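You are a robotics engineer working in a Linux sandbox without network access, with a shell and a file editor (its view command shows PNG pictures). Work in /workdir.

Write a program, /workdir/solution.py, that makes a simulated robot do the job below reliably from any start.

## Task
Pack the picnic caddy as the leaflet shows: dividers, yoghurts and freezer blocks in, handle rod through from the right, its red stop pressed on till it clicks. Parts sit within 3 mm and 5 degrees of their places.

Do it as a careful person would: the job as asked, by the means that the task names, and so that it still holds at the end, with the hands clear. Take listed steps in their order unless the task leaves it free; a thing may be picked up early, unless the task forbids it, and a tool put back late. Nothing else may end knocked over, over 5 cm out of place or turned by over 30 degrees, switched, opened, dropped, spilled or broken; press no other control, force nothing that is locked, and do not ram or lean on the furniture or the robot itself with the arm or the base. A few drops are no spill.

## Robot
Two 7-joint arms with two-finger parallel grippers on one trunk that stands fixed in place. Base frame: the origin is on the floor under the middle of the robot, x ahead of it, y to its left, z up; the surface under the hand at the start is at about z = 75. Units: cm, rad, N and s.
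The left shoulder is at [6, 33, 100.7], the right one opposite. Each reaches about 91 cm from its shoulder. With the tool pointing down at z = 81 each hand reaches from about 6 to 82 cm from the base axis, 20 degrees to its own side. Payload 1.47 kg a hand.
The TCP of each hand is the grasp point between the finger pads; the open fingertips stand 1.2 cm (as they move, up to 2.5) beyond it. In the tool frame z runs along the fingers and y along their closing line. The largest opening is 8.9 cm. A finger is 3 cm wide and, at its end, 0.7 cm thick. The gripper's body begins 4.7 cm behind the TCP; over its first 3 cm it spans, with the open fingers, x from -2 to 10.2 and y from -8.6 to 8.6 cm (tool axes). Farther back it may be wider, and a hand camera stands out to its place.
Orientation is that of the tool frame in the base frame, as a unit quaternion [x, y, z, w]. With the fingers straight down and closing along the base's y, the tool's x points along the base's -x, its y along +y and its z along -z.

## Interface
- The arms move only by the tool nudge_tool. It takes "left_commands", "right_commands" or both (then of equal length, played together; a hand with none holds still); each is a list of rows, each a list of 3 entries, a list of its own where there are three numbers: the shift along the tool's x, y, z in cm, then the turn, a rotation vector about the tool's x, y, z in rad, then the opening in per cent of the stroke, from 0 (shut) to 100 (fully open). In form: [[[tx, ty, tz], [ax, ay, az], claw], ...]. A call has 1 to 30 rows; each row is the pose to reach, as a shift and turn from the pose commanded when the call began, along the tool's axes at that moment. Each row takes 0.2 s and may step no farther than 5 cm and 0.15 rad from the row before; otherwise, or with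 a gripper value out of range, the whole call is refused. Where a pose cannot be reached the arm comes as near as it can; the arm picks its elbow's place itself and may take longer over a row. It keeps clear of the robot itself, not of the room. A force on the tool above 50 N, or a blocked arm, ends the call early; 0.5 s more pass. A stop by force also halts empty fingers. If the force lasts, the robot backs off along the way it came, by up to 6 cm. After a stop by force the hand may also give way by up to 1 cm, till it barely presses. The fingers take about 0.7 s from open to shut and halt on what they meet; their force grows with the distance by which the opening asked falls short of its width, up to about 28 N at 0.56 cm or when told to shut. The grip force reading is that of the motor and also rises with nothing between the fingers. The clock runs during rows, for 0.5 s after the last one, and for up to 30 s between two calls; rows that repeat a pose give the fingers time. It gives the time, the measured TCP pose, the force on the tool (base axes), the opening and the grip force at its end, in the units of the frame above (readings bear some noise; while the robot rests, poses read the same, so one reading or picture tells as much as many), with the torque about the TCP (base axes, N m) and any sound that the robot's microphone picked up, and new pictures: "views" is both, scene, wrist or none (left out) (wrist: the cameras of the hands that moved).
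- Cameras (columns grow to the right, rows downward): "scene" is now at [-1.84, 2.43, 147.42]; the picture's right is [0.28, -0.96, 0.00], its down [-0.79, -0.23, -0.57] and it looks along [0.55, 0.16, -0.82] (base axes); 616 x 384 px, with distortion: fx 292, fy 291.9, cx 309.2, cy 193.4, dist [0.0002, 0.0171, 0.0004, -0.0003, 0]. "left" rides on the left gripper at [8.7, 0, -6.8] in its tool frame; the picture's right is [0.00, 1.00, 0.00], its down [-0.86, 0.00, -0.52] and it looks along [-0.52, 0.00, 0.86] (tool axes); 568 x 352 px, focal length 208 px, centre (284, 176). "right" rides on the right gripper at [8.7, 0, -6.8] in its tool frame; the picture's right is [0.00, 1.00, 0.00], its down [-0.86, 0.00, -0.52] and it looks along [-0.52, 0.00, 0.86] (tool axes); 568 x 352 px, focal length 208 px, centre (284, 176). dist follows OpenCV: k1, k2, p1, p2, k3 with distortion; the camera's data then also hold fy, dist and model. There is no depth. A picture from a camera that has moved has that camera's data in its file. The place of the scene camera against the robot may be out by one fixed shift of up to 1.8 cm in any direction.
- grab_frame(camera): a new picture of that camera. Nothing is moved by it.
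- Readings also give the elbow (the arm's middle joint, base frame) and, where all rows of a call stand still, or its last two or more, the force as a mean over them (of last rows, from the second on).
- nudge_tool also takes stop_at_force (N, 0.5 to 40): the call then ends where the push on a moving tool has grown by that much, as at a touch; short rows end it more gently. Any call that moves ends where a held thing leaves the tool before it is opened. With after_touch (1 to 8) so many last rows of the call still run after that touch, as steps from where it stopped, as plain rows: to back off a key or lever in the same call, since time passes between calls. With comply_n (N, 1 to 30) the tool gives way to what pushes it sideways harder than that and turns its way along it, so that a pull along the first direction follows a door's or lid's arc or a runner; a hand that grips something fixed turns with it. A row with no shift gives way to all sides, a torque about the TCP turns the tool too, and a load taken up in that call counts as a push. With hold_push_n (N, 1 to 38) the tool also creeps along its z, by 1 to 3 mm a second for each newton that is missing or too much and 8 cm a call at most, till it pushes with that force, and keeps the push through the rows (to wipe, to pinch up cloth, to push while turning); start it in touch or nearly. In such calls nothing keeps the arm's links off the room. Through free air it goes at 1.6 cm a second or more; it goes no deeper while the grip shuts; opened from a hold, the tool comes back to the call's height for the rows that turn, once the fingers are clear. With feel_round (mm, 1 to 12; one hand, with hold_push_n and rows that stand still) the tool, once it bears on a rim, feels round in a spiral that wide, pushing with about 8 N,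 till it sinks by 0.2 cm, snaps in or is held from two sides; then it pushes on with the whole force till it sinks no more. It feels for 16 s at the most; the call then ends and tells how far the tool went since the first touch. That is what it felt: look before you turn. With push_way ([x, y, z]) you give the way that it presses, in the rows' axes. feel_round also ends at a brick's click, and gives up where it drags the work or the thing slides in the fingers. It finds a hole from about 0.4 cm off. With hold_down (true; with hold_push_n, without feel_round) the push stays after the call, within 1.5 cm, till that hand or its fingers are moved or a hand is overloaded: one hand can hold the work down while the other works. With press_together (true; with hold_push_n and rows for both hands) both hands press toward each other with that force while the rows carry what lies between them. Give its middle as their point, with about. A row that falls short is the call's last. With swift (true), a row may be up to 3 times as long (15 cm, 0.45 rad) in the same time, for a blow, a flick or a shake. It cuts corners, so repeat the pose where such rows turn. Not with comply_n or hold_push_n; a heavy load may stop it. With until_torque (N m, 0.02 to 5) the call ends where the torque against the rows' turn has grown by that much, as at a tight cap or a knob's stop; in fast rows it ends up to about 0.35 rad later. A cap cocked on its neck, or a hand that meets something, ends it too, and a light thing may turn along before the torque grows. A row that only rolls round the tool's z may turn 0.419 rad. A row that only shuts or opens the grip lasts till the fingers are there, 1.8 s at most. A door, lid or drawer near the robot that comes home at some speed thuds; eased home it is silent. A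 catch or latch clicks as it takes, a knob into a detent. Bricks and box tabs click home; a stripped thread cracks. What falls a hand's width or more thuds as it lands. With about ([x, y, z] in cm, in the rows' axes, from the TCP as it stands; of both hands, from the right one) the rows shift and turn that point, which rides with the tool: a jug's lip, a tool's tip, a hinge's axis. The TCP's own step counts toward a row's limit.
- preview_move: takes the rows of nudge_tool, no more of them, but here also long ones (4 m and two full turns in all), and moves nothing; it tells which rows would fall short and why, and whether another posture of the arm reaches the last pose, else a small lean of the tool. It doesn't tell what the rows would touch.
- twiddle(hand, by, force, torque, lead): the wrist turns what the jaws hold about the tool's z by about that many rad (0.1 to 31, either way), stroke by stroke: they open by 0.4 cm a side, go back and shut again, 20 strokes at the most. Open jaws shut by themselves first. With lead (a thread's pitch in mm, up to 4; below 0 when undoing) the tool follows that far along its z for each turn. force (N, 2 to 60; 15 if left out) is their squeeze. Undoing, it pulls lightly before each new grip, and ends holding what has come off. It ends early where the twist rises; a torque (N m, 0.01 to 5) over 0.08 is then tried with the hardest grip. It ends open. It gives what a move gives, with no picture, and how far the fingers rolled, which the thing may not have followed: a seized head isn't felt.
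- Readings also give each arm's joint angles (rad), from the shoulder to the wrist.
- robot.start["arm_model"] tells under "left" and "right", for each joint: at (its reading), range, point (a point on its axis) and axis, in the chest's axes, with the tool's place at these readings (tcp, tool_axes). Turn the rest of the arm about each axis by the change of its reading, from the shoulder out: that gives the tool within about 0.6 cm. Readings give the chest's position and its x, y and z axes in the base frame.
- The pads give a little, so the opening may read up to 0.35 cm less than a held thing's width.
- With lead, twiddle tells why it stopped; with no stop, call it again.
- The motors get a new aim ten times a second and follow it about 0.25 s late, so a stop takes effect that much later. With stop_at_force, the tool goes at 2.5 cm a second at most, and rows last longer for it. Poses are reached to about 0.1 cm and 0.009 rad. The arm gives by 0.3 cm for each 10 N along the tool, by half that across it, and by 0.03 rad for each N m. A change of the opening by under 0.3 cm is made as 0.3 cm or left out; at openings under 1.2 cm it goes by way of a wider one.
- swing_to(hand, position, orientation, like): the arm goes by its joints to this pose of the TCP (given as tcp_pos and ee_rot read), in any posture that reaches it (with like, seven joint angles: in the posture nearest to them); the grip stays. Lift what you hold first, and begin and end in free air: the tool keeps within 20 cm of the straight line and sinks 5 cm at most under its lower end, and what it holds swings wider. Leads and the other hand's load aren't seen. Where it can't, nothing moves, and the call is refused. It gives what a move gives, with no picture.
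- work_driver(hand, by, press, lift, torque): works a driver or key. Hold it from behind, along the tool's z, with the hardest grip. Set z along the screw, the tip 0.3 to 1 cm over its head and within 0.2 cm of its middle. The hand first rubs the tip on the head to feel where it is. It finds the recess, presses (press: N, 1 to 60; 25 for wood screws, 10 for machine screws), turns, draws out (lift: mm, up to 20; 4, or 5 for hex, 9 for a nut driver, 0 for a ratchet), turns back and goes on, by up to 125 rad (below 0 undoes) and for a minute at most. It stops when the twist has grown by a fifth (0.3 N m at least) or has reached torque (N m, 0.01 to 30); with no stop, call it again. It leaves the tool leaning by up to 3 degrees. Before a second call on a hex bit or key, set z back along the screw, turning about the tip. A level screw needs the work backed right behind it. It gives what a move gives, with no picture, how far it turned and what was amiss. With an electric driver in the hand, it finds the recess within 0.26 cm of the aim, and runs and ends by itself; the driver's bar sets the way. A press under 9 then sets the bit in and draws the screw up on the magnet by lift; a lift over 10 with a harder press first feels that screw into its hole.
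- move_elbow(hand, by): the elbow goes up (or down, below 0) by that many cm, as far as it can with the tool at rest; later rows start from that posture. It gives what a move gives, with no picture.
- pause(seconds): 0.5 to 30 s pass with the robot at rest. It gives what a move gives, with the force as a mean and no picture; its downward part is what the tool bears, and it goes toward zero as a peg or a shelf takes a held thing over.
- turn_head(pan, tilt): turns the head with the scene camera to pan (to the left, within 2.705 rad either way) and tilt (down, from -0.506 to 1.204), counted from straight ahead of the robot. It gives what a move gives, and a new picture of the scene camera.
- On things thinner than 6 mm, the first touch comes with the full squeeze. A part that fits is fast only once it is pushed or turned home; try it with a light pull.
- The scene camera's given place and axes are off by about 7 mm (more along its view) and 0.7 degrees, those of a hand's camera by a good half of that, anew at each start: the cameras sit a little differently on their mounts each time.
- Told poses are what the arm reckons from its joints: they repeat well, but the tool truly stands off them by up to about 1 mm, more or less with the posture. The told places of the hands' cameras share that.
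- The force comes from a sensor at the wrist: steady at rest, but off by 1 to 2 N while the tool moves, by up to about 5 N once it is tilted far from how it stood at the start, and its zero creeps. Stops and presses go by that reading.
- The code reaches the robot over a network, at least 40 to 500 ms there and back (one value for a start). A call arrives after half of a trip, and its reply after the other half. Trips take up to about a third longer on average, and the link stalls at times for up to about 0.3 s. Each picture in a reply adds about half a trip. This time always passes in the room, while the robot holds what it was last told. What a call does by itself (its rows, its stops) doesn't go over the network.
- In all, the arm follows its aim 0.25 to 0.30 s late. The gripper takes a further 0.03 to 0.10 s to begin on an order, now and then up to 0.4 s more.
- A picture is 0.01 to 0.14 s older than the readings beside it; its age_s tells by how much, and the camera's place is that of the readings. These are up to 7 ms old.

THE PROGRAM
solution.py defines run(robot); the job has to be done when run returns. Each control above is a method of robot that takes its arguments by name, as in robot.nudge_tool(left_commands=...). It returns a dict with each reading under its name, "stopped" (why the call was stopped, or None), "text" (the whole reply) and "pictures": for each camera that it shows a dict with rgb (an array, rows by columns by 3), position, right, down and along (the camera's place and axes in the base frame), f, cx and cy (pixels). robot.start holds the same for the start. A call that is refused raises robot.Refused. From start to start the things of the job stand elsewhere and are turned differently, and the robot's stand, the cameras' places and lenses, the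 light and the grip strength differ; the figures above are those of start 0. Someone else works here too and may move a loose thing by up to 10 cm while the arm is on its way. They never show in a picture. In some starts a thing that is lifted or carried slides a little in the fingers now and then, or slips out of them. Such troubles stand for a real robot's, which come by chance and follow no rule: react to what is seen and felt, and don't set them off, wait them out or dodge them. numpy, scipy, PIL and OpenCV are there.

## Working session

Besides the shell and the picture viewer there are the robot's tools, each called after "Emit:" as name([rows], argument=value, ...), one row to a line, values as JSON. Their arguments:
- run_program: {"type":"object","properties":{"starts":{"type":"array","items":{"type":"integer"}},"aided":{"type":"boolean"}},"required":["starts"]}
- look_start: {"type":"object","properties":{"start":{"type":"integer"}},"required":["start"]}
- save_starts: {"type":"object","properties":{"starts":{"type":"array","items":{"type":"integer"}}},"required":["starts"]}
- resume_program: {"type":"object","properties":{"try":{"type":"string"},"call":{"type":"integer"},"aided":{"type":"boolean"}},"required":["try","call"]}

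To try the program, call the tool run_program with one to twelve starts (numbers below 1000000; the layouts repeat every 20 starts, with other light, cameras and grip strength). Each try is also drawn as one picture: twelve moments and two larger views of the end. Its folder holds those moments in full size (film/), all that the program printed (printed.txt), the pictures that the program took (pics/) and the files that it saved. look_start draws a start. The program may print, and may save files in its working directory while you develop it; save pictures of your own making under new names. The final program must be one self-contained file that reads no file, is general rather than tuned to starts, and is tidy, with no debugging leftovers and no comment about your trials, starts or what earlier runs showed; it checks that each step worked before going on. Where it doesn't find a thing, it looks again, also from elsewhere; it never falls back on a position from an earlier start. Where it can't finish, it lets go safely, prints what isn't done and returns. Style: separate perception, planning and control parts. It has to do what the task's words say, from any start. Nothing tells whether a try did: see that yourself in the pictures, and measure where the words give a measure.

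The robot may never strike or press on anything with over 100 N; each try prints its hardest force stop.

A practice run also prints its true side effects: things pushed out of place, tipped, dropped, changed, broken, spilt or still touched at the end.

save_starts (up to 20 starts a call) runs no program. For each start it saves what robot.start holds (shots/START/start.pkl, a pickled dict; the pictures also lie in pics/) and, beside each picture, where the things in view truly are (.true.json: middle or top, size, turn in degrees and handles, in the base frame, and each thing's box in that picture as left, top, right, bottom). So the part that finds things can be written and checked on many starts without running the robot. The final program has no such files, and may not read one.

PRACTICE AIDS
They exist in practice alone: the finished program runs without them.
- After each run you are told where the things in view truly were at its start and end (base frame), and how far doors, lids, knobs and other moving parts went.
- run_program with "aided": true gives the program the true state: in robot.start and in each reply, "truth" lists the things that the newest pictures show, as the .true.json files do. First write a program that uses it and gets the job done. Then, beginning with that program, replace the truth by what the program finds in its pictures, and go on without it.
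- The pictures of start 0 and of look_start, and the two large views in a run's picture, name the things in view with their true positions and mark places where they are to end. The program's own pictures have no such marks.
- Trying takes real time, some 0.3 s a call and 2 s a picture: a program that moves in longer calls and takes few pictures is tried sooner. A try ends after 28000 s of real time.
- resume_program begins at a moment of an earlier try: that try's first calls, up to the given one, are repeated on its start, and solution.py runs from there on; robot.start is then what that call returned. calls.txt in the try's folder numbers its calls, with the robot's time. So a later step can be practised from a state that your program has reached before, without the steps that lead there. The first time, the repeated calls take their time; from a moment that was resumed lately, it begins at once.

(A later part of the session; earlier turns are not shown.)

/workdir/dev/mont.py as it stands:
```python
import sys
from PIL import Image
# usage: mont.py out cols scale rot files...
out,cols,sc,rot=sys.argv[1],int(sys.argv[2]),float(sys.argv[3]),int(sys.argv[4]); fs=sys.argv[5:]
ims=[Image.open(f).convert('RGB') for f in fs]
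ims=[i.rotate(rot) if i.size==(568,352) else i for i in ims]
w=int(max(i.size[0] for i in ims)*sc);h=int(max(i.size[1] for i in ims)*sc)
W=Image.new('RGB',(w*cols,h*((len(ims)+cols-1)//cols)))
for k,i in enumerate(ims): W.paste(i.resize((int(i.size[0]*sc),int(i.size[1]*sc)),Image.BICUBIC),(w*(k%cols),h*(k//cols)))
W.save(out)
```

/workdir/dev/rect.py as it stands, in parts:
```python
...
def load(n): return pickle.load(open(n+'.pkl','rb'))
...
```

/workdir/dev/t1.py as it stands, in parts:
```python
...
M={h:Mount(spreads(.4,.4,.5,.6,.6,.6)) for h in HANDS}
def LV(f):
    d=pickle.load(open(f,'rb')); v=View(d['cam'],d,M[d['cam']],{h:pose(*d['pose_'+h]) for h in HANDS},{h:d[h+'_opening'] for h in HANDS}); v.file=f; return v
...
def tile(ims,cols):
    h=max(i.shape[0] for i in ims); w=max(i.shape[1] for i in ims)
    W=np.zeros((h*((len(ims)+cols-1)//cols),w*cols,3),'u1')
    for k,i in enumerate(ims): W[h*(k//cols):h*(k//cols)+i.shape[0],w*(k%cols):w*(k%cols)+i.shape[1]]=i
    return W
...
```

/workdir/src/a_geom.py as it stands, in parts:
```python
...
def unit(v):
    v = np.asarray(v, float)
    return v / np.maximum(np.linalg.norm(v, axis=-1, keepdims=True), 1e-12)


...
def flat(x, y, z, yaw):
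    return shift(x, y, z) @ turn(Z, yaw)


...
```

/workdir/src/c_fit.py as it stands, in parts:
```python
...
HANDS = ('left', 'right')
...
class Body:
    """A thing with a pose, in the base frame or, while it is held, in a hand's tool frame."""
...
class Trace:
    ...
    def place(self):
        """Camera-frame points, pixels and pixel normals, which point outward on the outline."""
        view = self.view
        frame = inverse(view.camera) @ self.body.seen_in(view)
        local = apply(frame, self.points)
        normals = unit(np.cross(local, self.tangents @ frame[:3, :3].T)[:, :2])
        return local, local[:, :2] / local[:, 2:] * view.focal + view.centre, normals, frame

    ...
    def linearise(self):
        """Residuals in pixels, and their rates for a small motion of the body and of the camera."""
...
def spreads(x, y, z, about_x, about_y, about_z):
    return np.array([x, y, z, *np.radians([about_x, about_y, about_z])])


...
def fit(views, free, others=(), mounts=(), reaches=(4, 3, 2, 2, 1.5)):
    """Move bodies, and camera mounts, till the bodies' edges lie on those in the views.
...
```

View /workdir/m0.png

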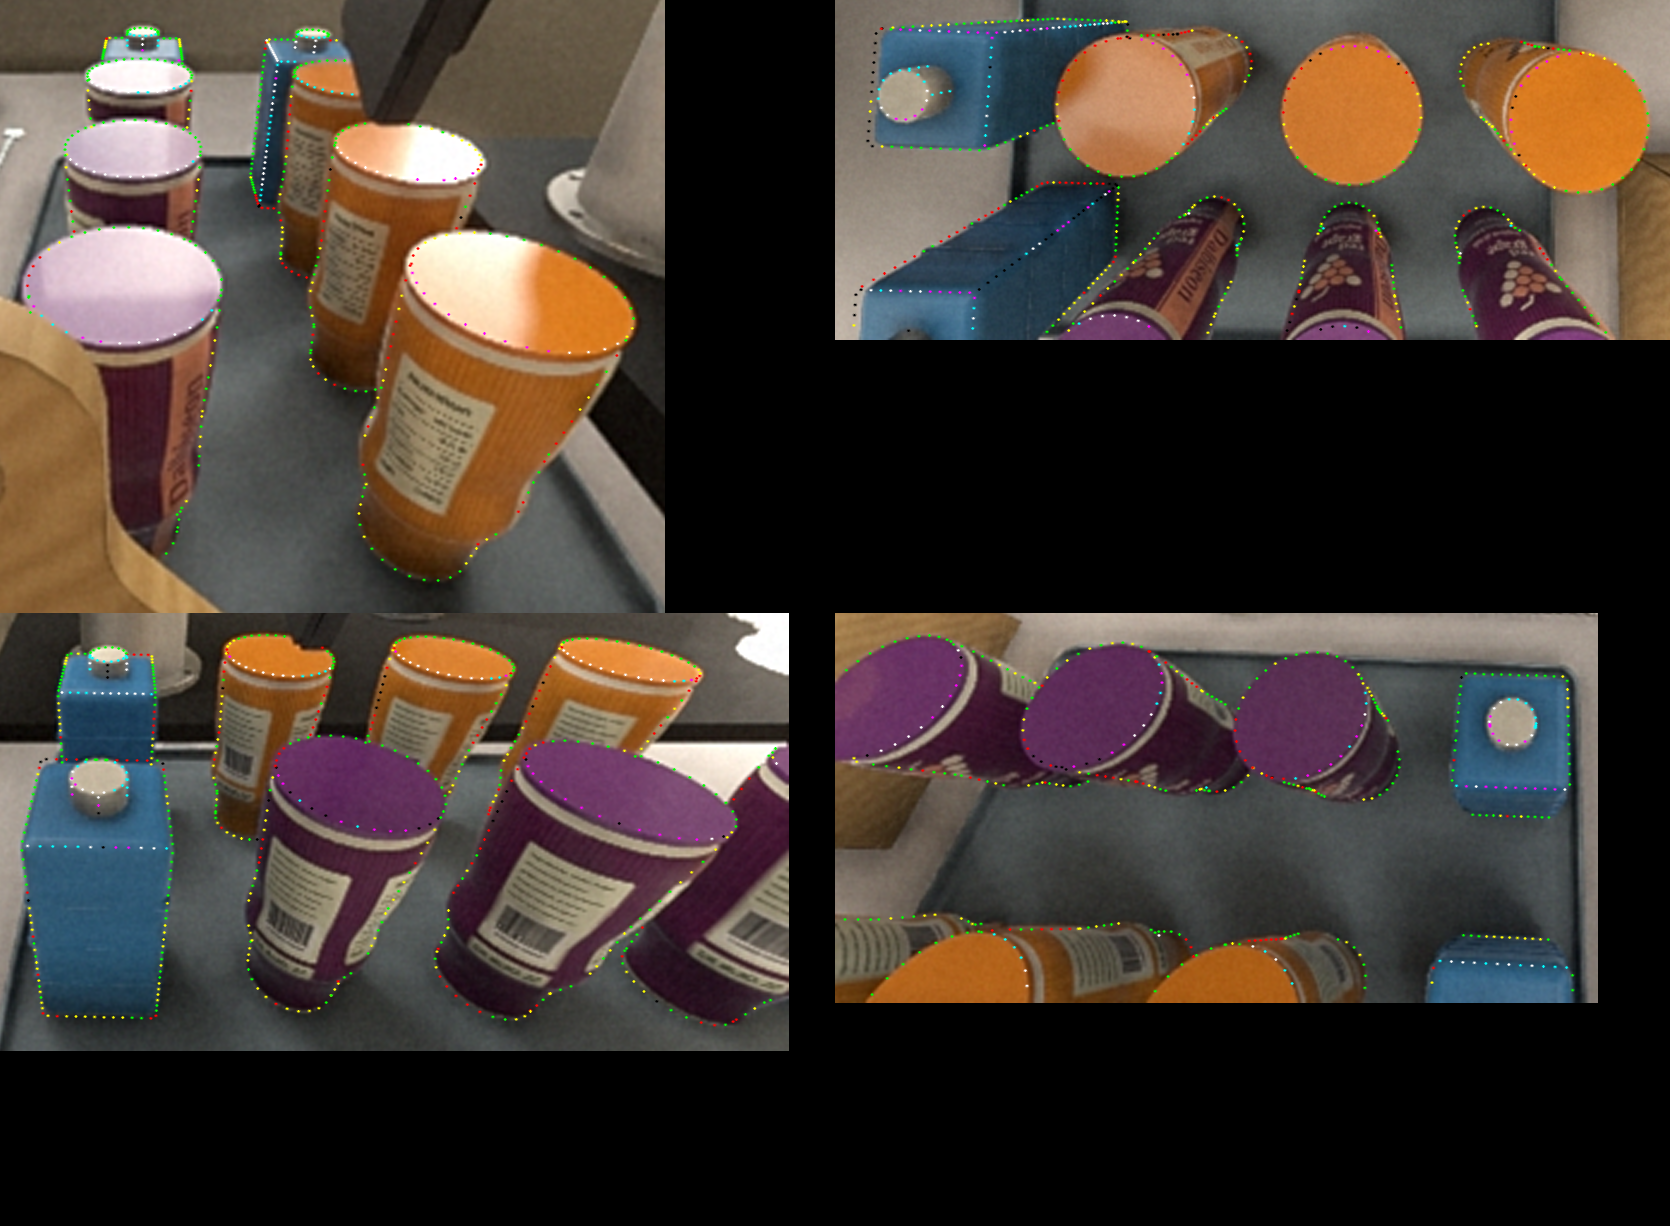

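```bash
cd /workdir/dev; cat > t4.py <<'E'
from t1 import *
m=pickle.load(open('m14.pkl','rb'))
for h in HANDS: M[h].error=m[h]
V=[LV(f) for f in sorted(glob.glob('/workdir/runs/005_start14/y[0-3].pkl'))]
T=pickle.load(open(V[0].file,'rb'))['truth']
B=[]
for t in T:
    k=[k for k in ('freezer block','grape yoghurt','orange yoghurt') if k in t['name']]
    if k: B.append(Body(k[0],flat(*t['centre'],t['yaw'])))
c=Body('caddy',flat(39.8,7.1,75,-90))
tr=fit(V,{b:spreads(.05,.05,.003,.01,.01,.3) for b in B},others=[c],reaches=(4,3,3,3))
rows=[];rb=[]
for t in tr:
    r,jb,_=t.linearise(); loc=t.place()[0]
    mm=r*loc[:,2]/208.4
    rad=np.hypot(*t.points[:,:2].T)
    if 'yog' in t.body.kind:
        side=np.abs(t.tangents[:,2])>.5
        ok=side&t.outline&(t.strength>.3)
        rows+=list(zip(t.points[ok,2],rad[ok]+mm[ok]))
    else:
        ok=t.outline&(t.strength>.3)
        rb+=list(zip(t.points[ok,2],rad[ok],np.abs(t.tangents[ok,2]),mm[ok]))
rows=np.array(rows); rb=np.array(rb)
for z in np.arange(-5,5,.5):
    s=(rows[:,0]>=z)&(rows[:,0]<z+.5)
    if s.any(): print(z,s.sum(),rows[s,0].mean().round(2),np.percentile(rows[s,1],[25,50,75]))
for z in np.arange(-5,4,1):
    s=(rb[:,0]>=z)&(rb[:,0]<z+1)&(rb[:,2]>.5)
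    if s.any(): print('bv',z,s.sum(),np.percentile(rb[s,3],[25,50,75]))
for z in (-4.85,3.95,4.85):
    s=(abs(rb[:,0]-z)<.01)&(rb[:,2]<.5)
    if s.any(): print('bh',z,s.sum(),np.percentile(rb[s,3],[25,50,75]))
from scipy.optimize import least_squares
# lid radius and height
A=[];b=[]
for t in tr:
    if 'yog' in t.body.kind:
        r,jb,_=t.linearise(); ok=(t.points[:,2]>4.89)&(t.strength>.3)&t.outline
        out=unit(t.points*[1,1,0]); A.append(np.c_[(jb[:,:3]*out).sum(1),jb[:,2]][ok]); b.append(r[ok])
A=np.vstack(A);b=np.concatenate(b)
print(least_squares(lambda x:A@x-b,[0,0],loss='cauchy',f_scale=.4).x)
im=[cv2.resize(V[2].rgb[::-1,::-1,::-1][120:300,220:400],None,fx=5,fy=5,interpolation=cv2.INTER_CUBIC),cv2.resize(V[1].rgb[::-1,::-1,::-1][172:352,20:200],None,fx=5,fy=5,interpolation=cv2.INTER_CUBIC)]
cv2.imwrite('../m0.png',tile(im,2))
E
python t4.py
```

```text
-5.0 21 -4.69 [1.637 1.673 1.746]
-4.5 20 -4.26 [1.605 1.668 1.738]
-4.0 20 -3.84 [1.619 1.655 1.717]
-3.5 10 -3.41 [1.689 1.742 1.803]
-3.0 35 -2.72 [1.842 1.894 1.957]
-2.5 21 -2.12 [2.062 2.096 2.144]
-2.0 30 -1.69 [2.116 2.183 2.224]
-1.5 30 -1.27 [2.148 2.197 2.239]
-1.0 29 -0.86 [2.131 2.159 2.18 ]
-0.5 63 -0.23 [2.05  2.101 2.148]
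0.0 27 0.39 [2.149 2.172 2.207]
0.5 33 0.81 [2.137 2.192 2.249]
1.0 34 1.24 [2.118 2.203 2.295]
1.5 34 1.66 [2.172 2.26  2.322]
2.0 33 2.09 [2.197 2.279 2.352]
2.5 72 2.72 [2.197 2.293 2.361]
3.0 35 3.36 [2.234 2.301 2.398]
3.5 35 3.79 [2.27  2.347 2.401]
4.0 35 4.22 [2.323 2.347 2.382]
4.5 33 4.68 [2.299 2.35  2.383]
bv -5 12 [-0.107 -0.099 -0.011]
bv -4 20 [-0.061 -0.016  0.042]
bv -3 18 [-0.02   0.034  0.063]
bv -2 18 [-0.079  0.001  0.031]
bv -1 18 [-0.015  0.033  0.061]
bv 0 25 [-0.037 -0.011  0.028]
bv 1 16 [0.042 0.054 0.091]
bv 2 24 [-0.031  0.035  0.077]
bv 3 26 [-0.064 -0.003  0.035]
bh -4.85 86 [-0.148 -0.067  0.04 ]
bh 3.95 170 [-0.089 -0.029  0.004]
bh 4.85 30 [0.015 0.03  0.042]
[ 0.037 -0.012]
```

View /workdir/m0.png

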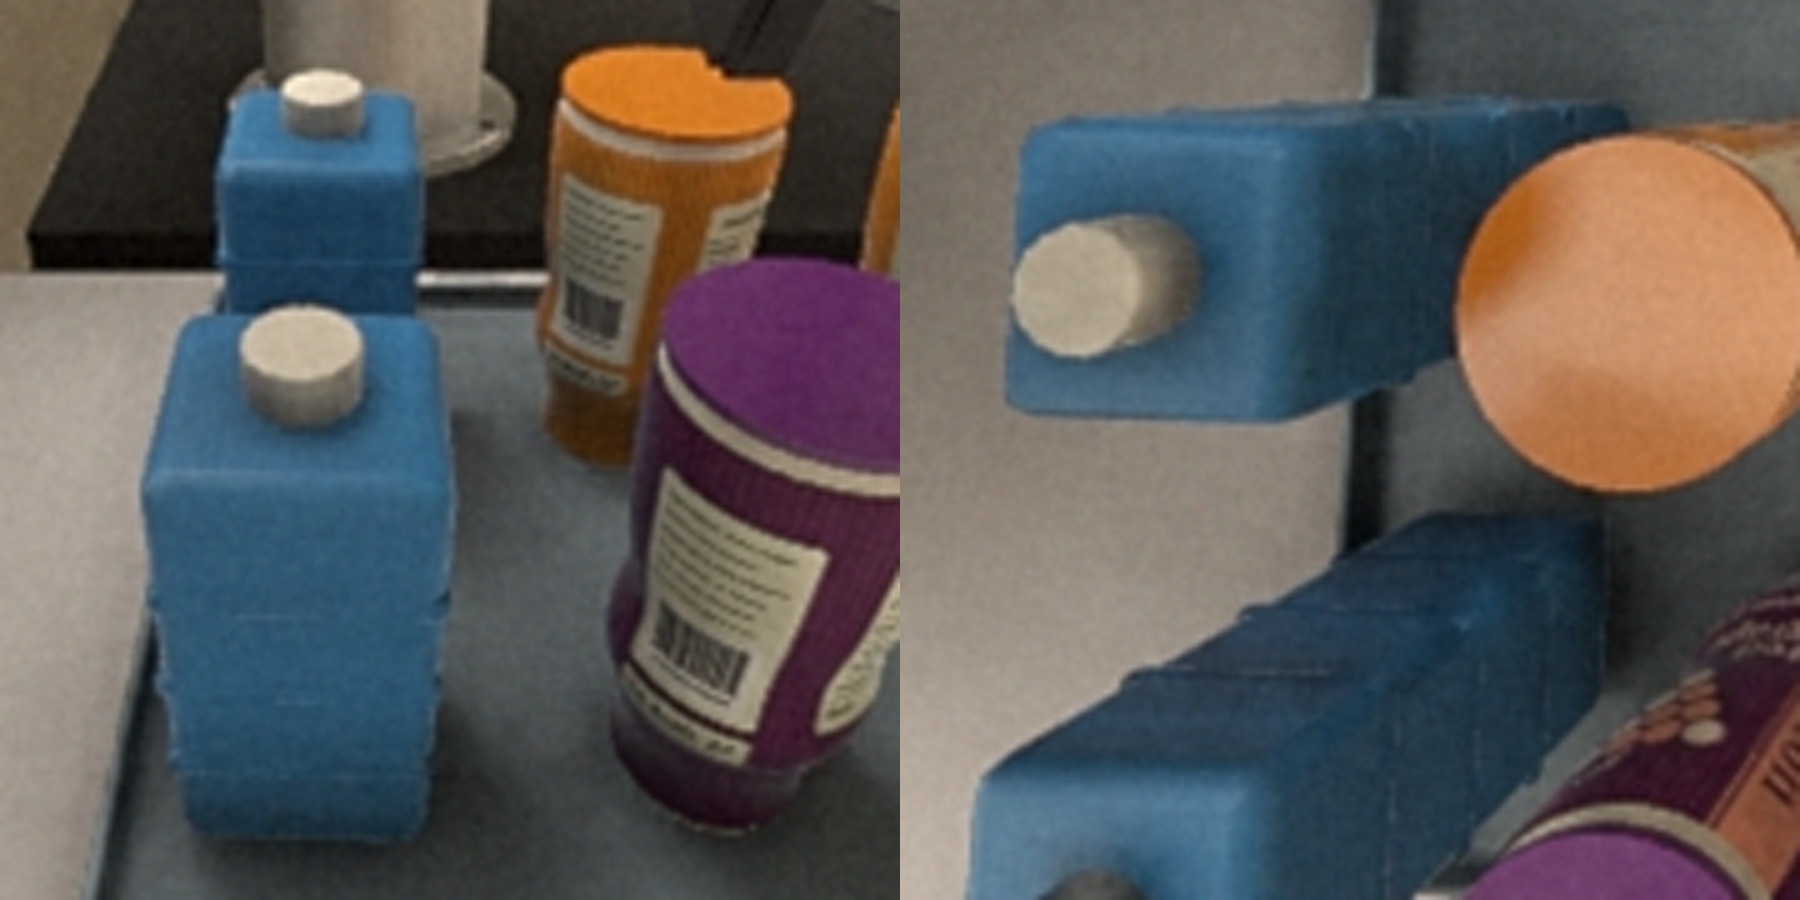

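```bash
cd /workdir/dev; cat > reach2.py <<'E'
import json,numpy as np,itertools
for s in range(20):
    T=json.load(open(f'/workdir/shots/{s}/pics/000_scene.true.json'))['things']
    g=lambda w:np.array([t['centre'][:2] for t in T if w in t['name']])
    c=g('picnic')[0]; items=np.vstack([g('yog'),g('freezer')]); rt=items.mean(0); lt=g('long')[0]-[8,0]
    mid=(rt[1]+lt[1])/2; gap=lt[1]-rt[1]-30
    d=lambda p,y:np.hypot(p[0]-6,p[1]-y)
    out=[]
    for cx,cy in ((c[0],c[1]),(rt[0]+3,mid-(gap-24.3)/2+2.5),(rt[0]-3,mid-(gap-24.3)/2+2.5)):
        cell=lambda r,k:(cx+r*2.84,cy+(8.52,2.84,-2.84,-8.52)[k])
        n=0;nl=0
        for w,cs in(('freezer',[(1,1),(-1,2)]),('grape',[(1,0),(1,2),(1,3)]),('orange yog',[(-1,0),(-1,1),(-1,3)])):
            best=min((sum(not(d(cell(*q),-33)<68 or d(p,33)<68) for p,q in zip(P,cs)),sum(d(cell(*q),-33)>=68 for q in cs)) for P in itertools.permutations(g(w)))
            n+=best[0]; nl+=best[1]
        out.append((int(n),int(nl)))
    print(s,c,rt.round(1),round(gap,1),round(c[1]-mid,1),out)
E
python reach2.py; python mont.py ../m0.png 3 1 0 ../shots/{1,4,5,11,14,15,16,2,9}/pics/000_scene.png
```

```text
0 [45.5 18. ] [ 38.7 -12.7] 33.7 -1.1 [(0, 3), (0, 1), (0, 0)]
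1 [46.4 20.5] [ 38.3 -11.2] 30.8 1.2 [(0, 3), (0, 2), (0, 1)]
2 [60.6  9.9] [ 53.6 -22.6] 33.8 0.6 [(2, 5), (1, 3), (0, 0)]
3 [52.6 18.5] [ 43.9 -13.6] 32.2 1.0 [(0, 5), (0, 2), (0, 1)]
4 [58.8 16.9] [ 54.5 -10. ] 37.0 -6.6 [(3, 7), (3, 7), (1, 5)]
5 [49.  0.] [ 38.3 -30.4] 31.1 -0.1 [(0, 0), (0, 0), (0, 0)]
6 [55.7  1.1] [ 43.2 -31.8] 32.7 1.6 [(0, 0), (0, 0), (0, 0)]
7 [59.6 10.9] [ 48.9 -19.7] 30.7 0.2 [(2, 5), (0, 1), (0, 0)]
8 [45.2 11.1] [ 38.5 -22. ] 33.0 1.6 [(0, 0), (0, 0), (0, 0)]
9 [53.8 19.8] [ 44.2 -10.5] 30.4 0.1 [(0, 5), (0, 3), (0, 2)]
10 [49.6  0.4] [ 43.3 -31.6] 35.6 -0.7 [(0, 0), (0, 0), (0, 0)]
11 [51.6 26.6] [ 42.9 -10. ] 36.8 3.2 [(1, 7), (0, 3), (0, 2)]
12 [55.   8.4] [ 43.1 -25.4] 34.0 1.8 [(1, 2), (0, 0), (0, 0)]
13 [53.   5.1] [ 43.4 -25.2] 31.4 -0.3 [(0, 1), (0, 0), (0, 0)]
14 [39.8  7.1] [ 33.2 -24. ] 31.7 0.2 [(0, 0), (0, 0), (0, 0)]
15 [59.4 10.6] [ 54.5 -20. ] 33.5 -1.2 [(2, 5), (1, 3), (0, 1)]
16 [40.9 15.4] [ 33.1 -16.1] 33.0 0.0 [(0, 1), (0, 0), (0, 0)]
17 [48.2  6. ] [ 39.2 -24.6] 31.8 -0.3 [(0, 0), (0, 0), (0, 0)]
18 [55.8 15.1] [ 48.  -15.4] 33.4 -1.2 [(1, 5), (1, 3), (0, 1)]
19 [49.5  5.1] [ 42.5 -28.4] 37.2 -0.1 [(0, 0), (0, 0), (0, 0)]
```

View /workdir/m0.png

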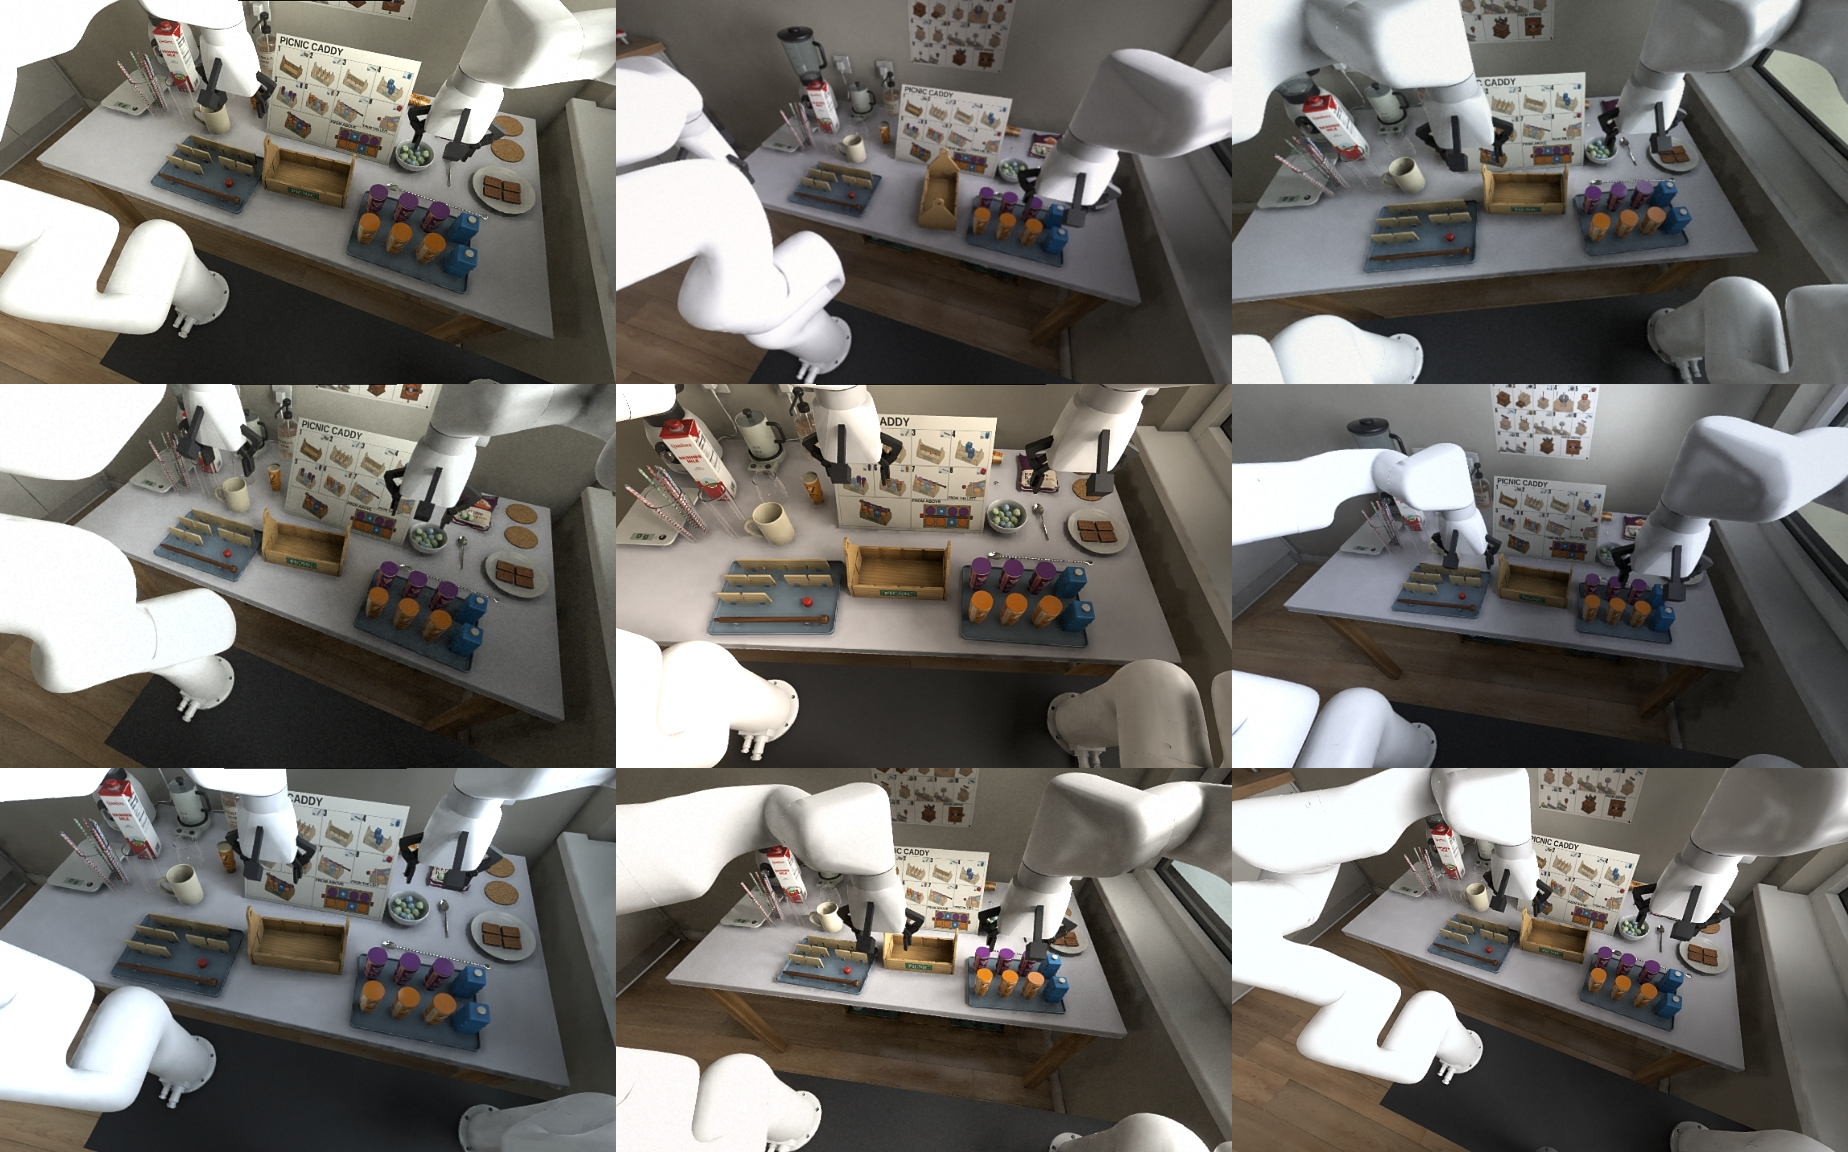

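```bash
cd /workdir; python - <<'E'
import pickle,numpy as np
st=pickle.load(open('shots/14/start.pkl','rb'))
print([k for k in st])
for h in ('left','right'):
    m=st['arm_model'][h]
    print(h,type(m))
    if isinstance(m,dict):
        for k,v in m.items():
            if isinstance(v,list) and isinstance(v[0],dict):
                for j in v: print('  ',j)
            else: print(' ',k,v)
print({k:(v if k!='rgb' else None) for k,v in st['pictures']['left'].items()})
print({k:(v if k!='rgb' else None) for k,v in st['pictures']['scene'].items()})
E
grep -i -m5 -A6 preview runs/*/printed.txt | head -60; cat runs/006_start16/printed.txt | head -70
```

```text
['stopped', 'text', 'clock', 'left_tcp_pos', 'left_ee_rot', 'left_wrist_force', 'left_torque', 'left_opening', 'left_grip_force', 'left_joint angles', 'left_elbow', 'right_tcp_pos', 'right_ee_rot', 'right_wrist_force', 'right_torque', 'right_opening', 'right_grip_force', 'right_joint angles', 'right_elbow', 'chest position', 'chest axes', 'head pan, tilt', 'pictures', 'arm_model']
left <class 'dict'>
  at [1.24931, -0.23562, -0.69604, 1.96297, -0.15324, 1.3638, -2.5426]
  range [[-3.05433, 3.05433], [-2.02458, 2.05949], [-3.05433, 3.05433], [-0.05236, 3.15905], [-3.05433, 3.05433], [-1.65806, 3.10669], [-3.05433, 3.05433]]
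  point [[6.0, 33.0, 0.0], [6.0, 33.0, 0.0], [3.84, 39.49, 28.49], [8.27, 36.84, 29.43], [37.92, 18.03, 29.87], [37.92, 18.03, 29.87], [44.19, 13.75, 20.17]]
  axis [[0.0, 0.0, -1.0], [0.9488, 0.3159, 0.0], [0.0738, -0.2215, -0.9724], [0.5312, 0.8339, -0.1497], [-0.8082, 0.5517, 0.206], [0.5638, 0.8259, -0.0003], [0.0006, -0.0001, 1.0]]
  slides [False, False, False, False, False, False, False]
  tcp [44.18, 13.75, 5.19]
  tool_axes [[-1.0, 0.0, 0.0006], [0.0, 1.0, 0.0001], [-0.0006, 0.0001, -1.0]]
right <class 'dict'>
  at [1.35054, -0.65118, -0.74787, 2.06717, -0.42464, 1.58266, -2.43002]
  range [[-3.05433, 3.05433], [-2.02458, 2.05949], [-3.05433, 3.05433], [-0.05236, 3.15905], [-3.05433, 3.05433], [-1.65806, 3.10669], [-3.05433, 3.05433]]
  point [[6.0, -33.0, 0.0], [6.0, -33.0, 0.0], [2.12, -50.33, 23.3], [6.27, -48.13, 25.64], [34.27, -28.29, 33.11], [34.27, -28.29, 33.11], [40.04, -23.34, 23.41]]
  axis [[0.0, 0.0, 1.0], [-0.9758, 0.2185, 0.0], [-0.1325, -0.5915, 0.7953], [-0.5973, 0.688, 0.4122], [0.7586, 0.6514, 0.012], [-0.6514, 0.7587, 0.0003], [-0.0001, 0.0003, -1.0]]
  slides [False, False, False, False, False, False, False]
  tcp [40.04, -23.34, 8.43]
  tool_axes [[-1.0, 0.002, 0.0001], [0.002, 1.0, 0.0003], [-0.0001, 0.0003, -1.0]]
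{'position': array([ 35.53,  13.78, 112.55]), 'right': array([-0.    ,  1.    ,  0.0014]), 'down': array([ 8.564e-01, -7.000e-04,  5.163e-01]), 'along': array([ 0.5163,  0.0012, -0.8564]), 'f': 208.4, 'cx': 284.0, 'cy': 176.0, 'age_s': 0.043, 'rgb': None}
{'position': array([ -2.14,   0.4 , 146.77]), 'right': array([ 0.0494, -0.9988,  0.    ]), 'down': array([-0.8597, -0.0425, -0.509 ]), 'along': array([ 0.5084,  0.0252, -0.8608]), 'f': 316.3, 'cx': 309.2, 'cy': 193.4, 'fy': 316.2, 'dist': array([ 0.0002,  0.0171,  0.0004, -0.0003,  0.    ]), 'model': 'radial', 'age_s': 0.043, 'rgb': None}
clock: 10.7
left_tcp_pos: [35.09, 14.87, 80.18]
left_ee_rot: [0.737, -0.676, -0.001, 0.0]
left_wrist_force: [0.0, -0.1, -0.4]
left_mean force: [0.04, -0.18, -0.06]
left_torque: [-0.26, -0.01, -0.03]
left_opening: 0.79
left_grip_force: 28.2
left_joint angles: [1.143, -0.11, -0.604, 2.695, -0.12, 0.543, -0.838]
left_elbow: [9.2, 33.21, 130.3]
right_tcp_pos: [44.97, -24.99, 107.95]
right_ee_rot: [0.0, 1.0, 0.0, 0.0]
right_wrist_force: [0.0, -0.1, -0.1]
right_mean force: [0.03, -0.13, -0.02]
right_torque: [0.02, 0.0, 0.01]
right_opening: 8.89
right_grip_force: 0.1
right_joint angles: [0.468, -0.283, -0.225, 2.002, -0.063, 1.415, -2.88]
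right_elbow: [3.6, -35.5, 130.3]
chest position: [0.01, -0.03, 100.7]
chest axes: [[1.0, 0.0, 0.0], [0.0, 1.0, 0.0], [0.0, 0.0, 1.0]]
head pan, tilt: [0.223, 1.035]
clock: 13.4
left_tcp_pos: [35.09, 14.99, 83.05]
left_ee_rot: [0.736, -0.677, -0.002, 0.0]
left_wrist_force: [0.6, 0.0, -3.7]
left_mean force: [-0.02, -0.22, -3.89]
left_torque: [0.02, 0.22, 0.02]
left_opening: 0.79
left_grip_force: 28.2
left_joint angles: [1.112, -0.211, -0.576, 2.674, -0.188, 0.66, -0.791]
left_elbow: [7.69, 35.88, 130.29]
right_tcp_pos: [44.98, -24.99, 107.95]
right_ee_rot: [0.0, 1.0, 0.0, 0.0]
right_wrist_force: [0.3, -0.2, -0.1]
right_mean force: [0.04, -0.14, -0.03]
right_torque: [0.03, 0.03, 0.01]
right_opening: 8.89
right_grip_force: 0.0
right_joint angles: [0.468, -0.283, -0.225, 2.002, -0.063, 1.415, -2.88]
right_elbow: [3.6, -35.5, 130.3]
chest position: [0.02, -0.03, 100.7]
chest axes: [[1.0, 0.0, -0.0001], [0.0, 1.0, 0.0], [0.0001, 0.0, 1.0]]
head pan, tilt: [0.223, 1.035]
STOP stopped in row 4 (left hand): the force on the tool changed by as much as was asked; the commanded pose now lies on the row's line, as far along as the tool got
clock: 26.7
left_tcp_pos: [44.8, 15.4, 80.17]
left_ee_rot: [0.706, 0.708, -0.004, -0.001]
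left_wrist_force: [0.1, 0.0, -2.2]
left_torque: [0.18, 0.0, 0.0]
left_opening: 0.79
left_grip_force: 28.2
left_joint angles: [1.018, 0.178, -0.585, 2.398, 0.183, 0.607, 1.862]
left_elbow: [13.4, 26.48, 128.79]
right_tcp_pos: [44.98, -24.99, 107.95]
right_ee_rot: [0.0, 1.0, 0.0, 0.0]
right_wrist_force: [0.1, 0.0, 0.0]
right_torque: [0.0, 0.02, 0.0]
right_opening: 8.89
right_grip_force: 0.0
right_joint angles: [0.468, -0.283, -0.225, 2.002, -0.063, 1.415, -2.88]
right_elbow: [3.6, -35.5, 130.3]
left joints allow a turn about the tool's z of: [5.061, -1.745]
chest position: [0.01, -0.03, 100.7]
chest axes: [[1.0, 0.0, 0.0], [0.0, 1.0, 0.0], [0.0, 0.0, 1.0]]
head pan, tilt: [0.223, 1.035]
stopped in row 4 (left hand): the force on the tool changed by as much as was asked; the commanded pose now lies on the row's line, as far along as the tool got
```

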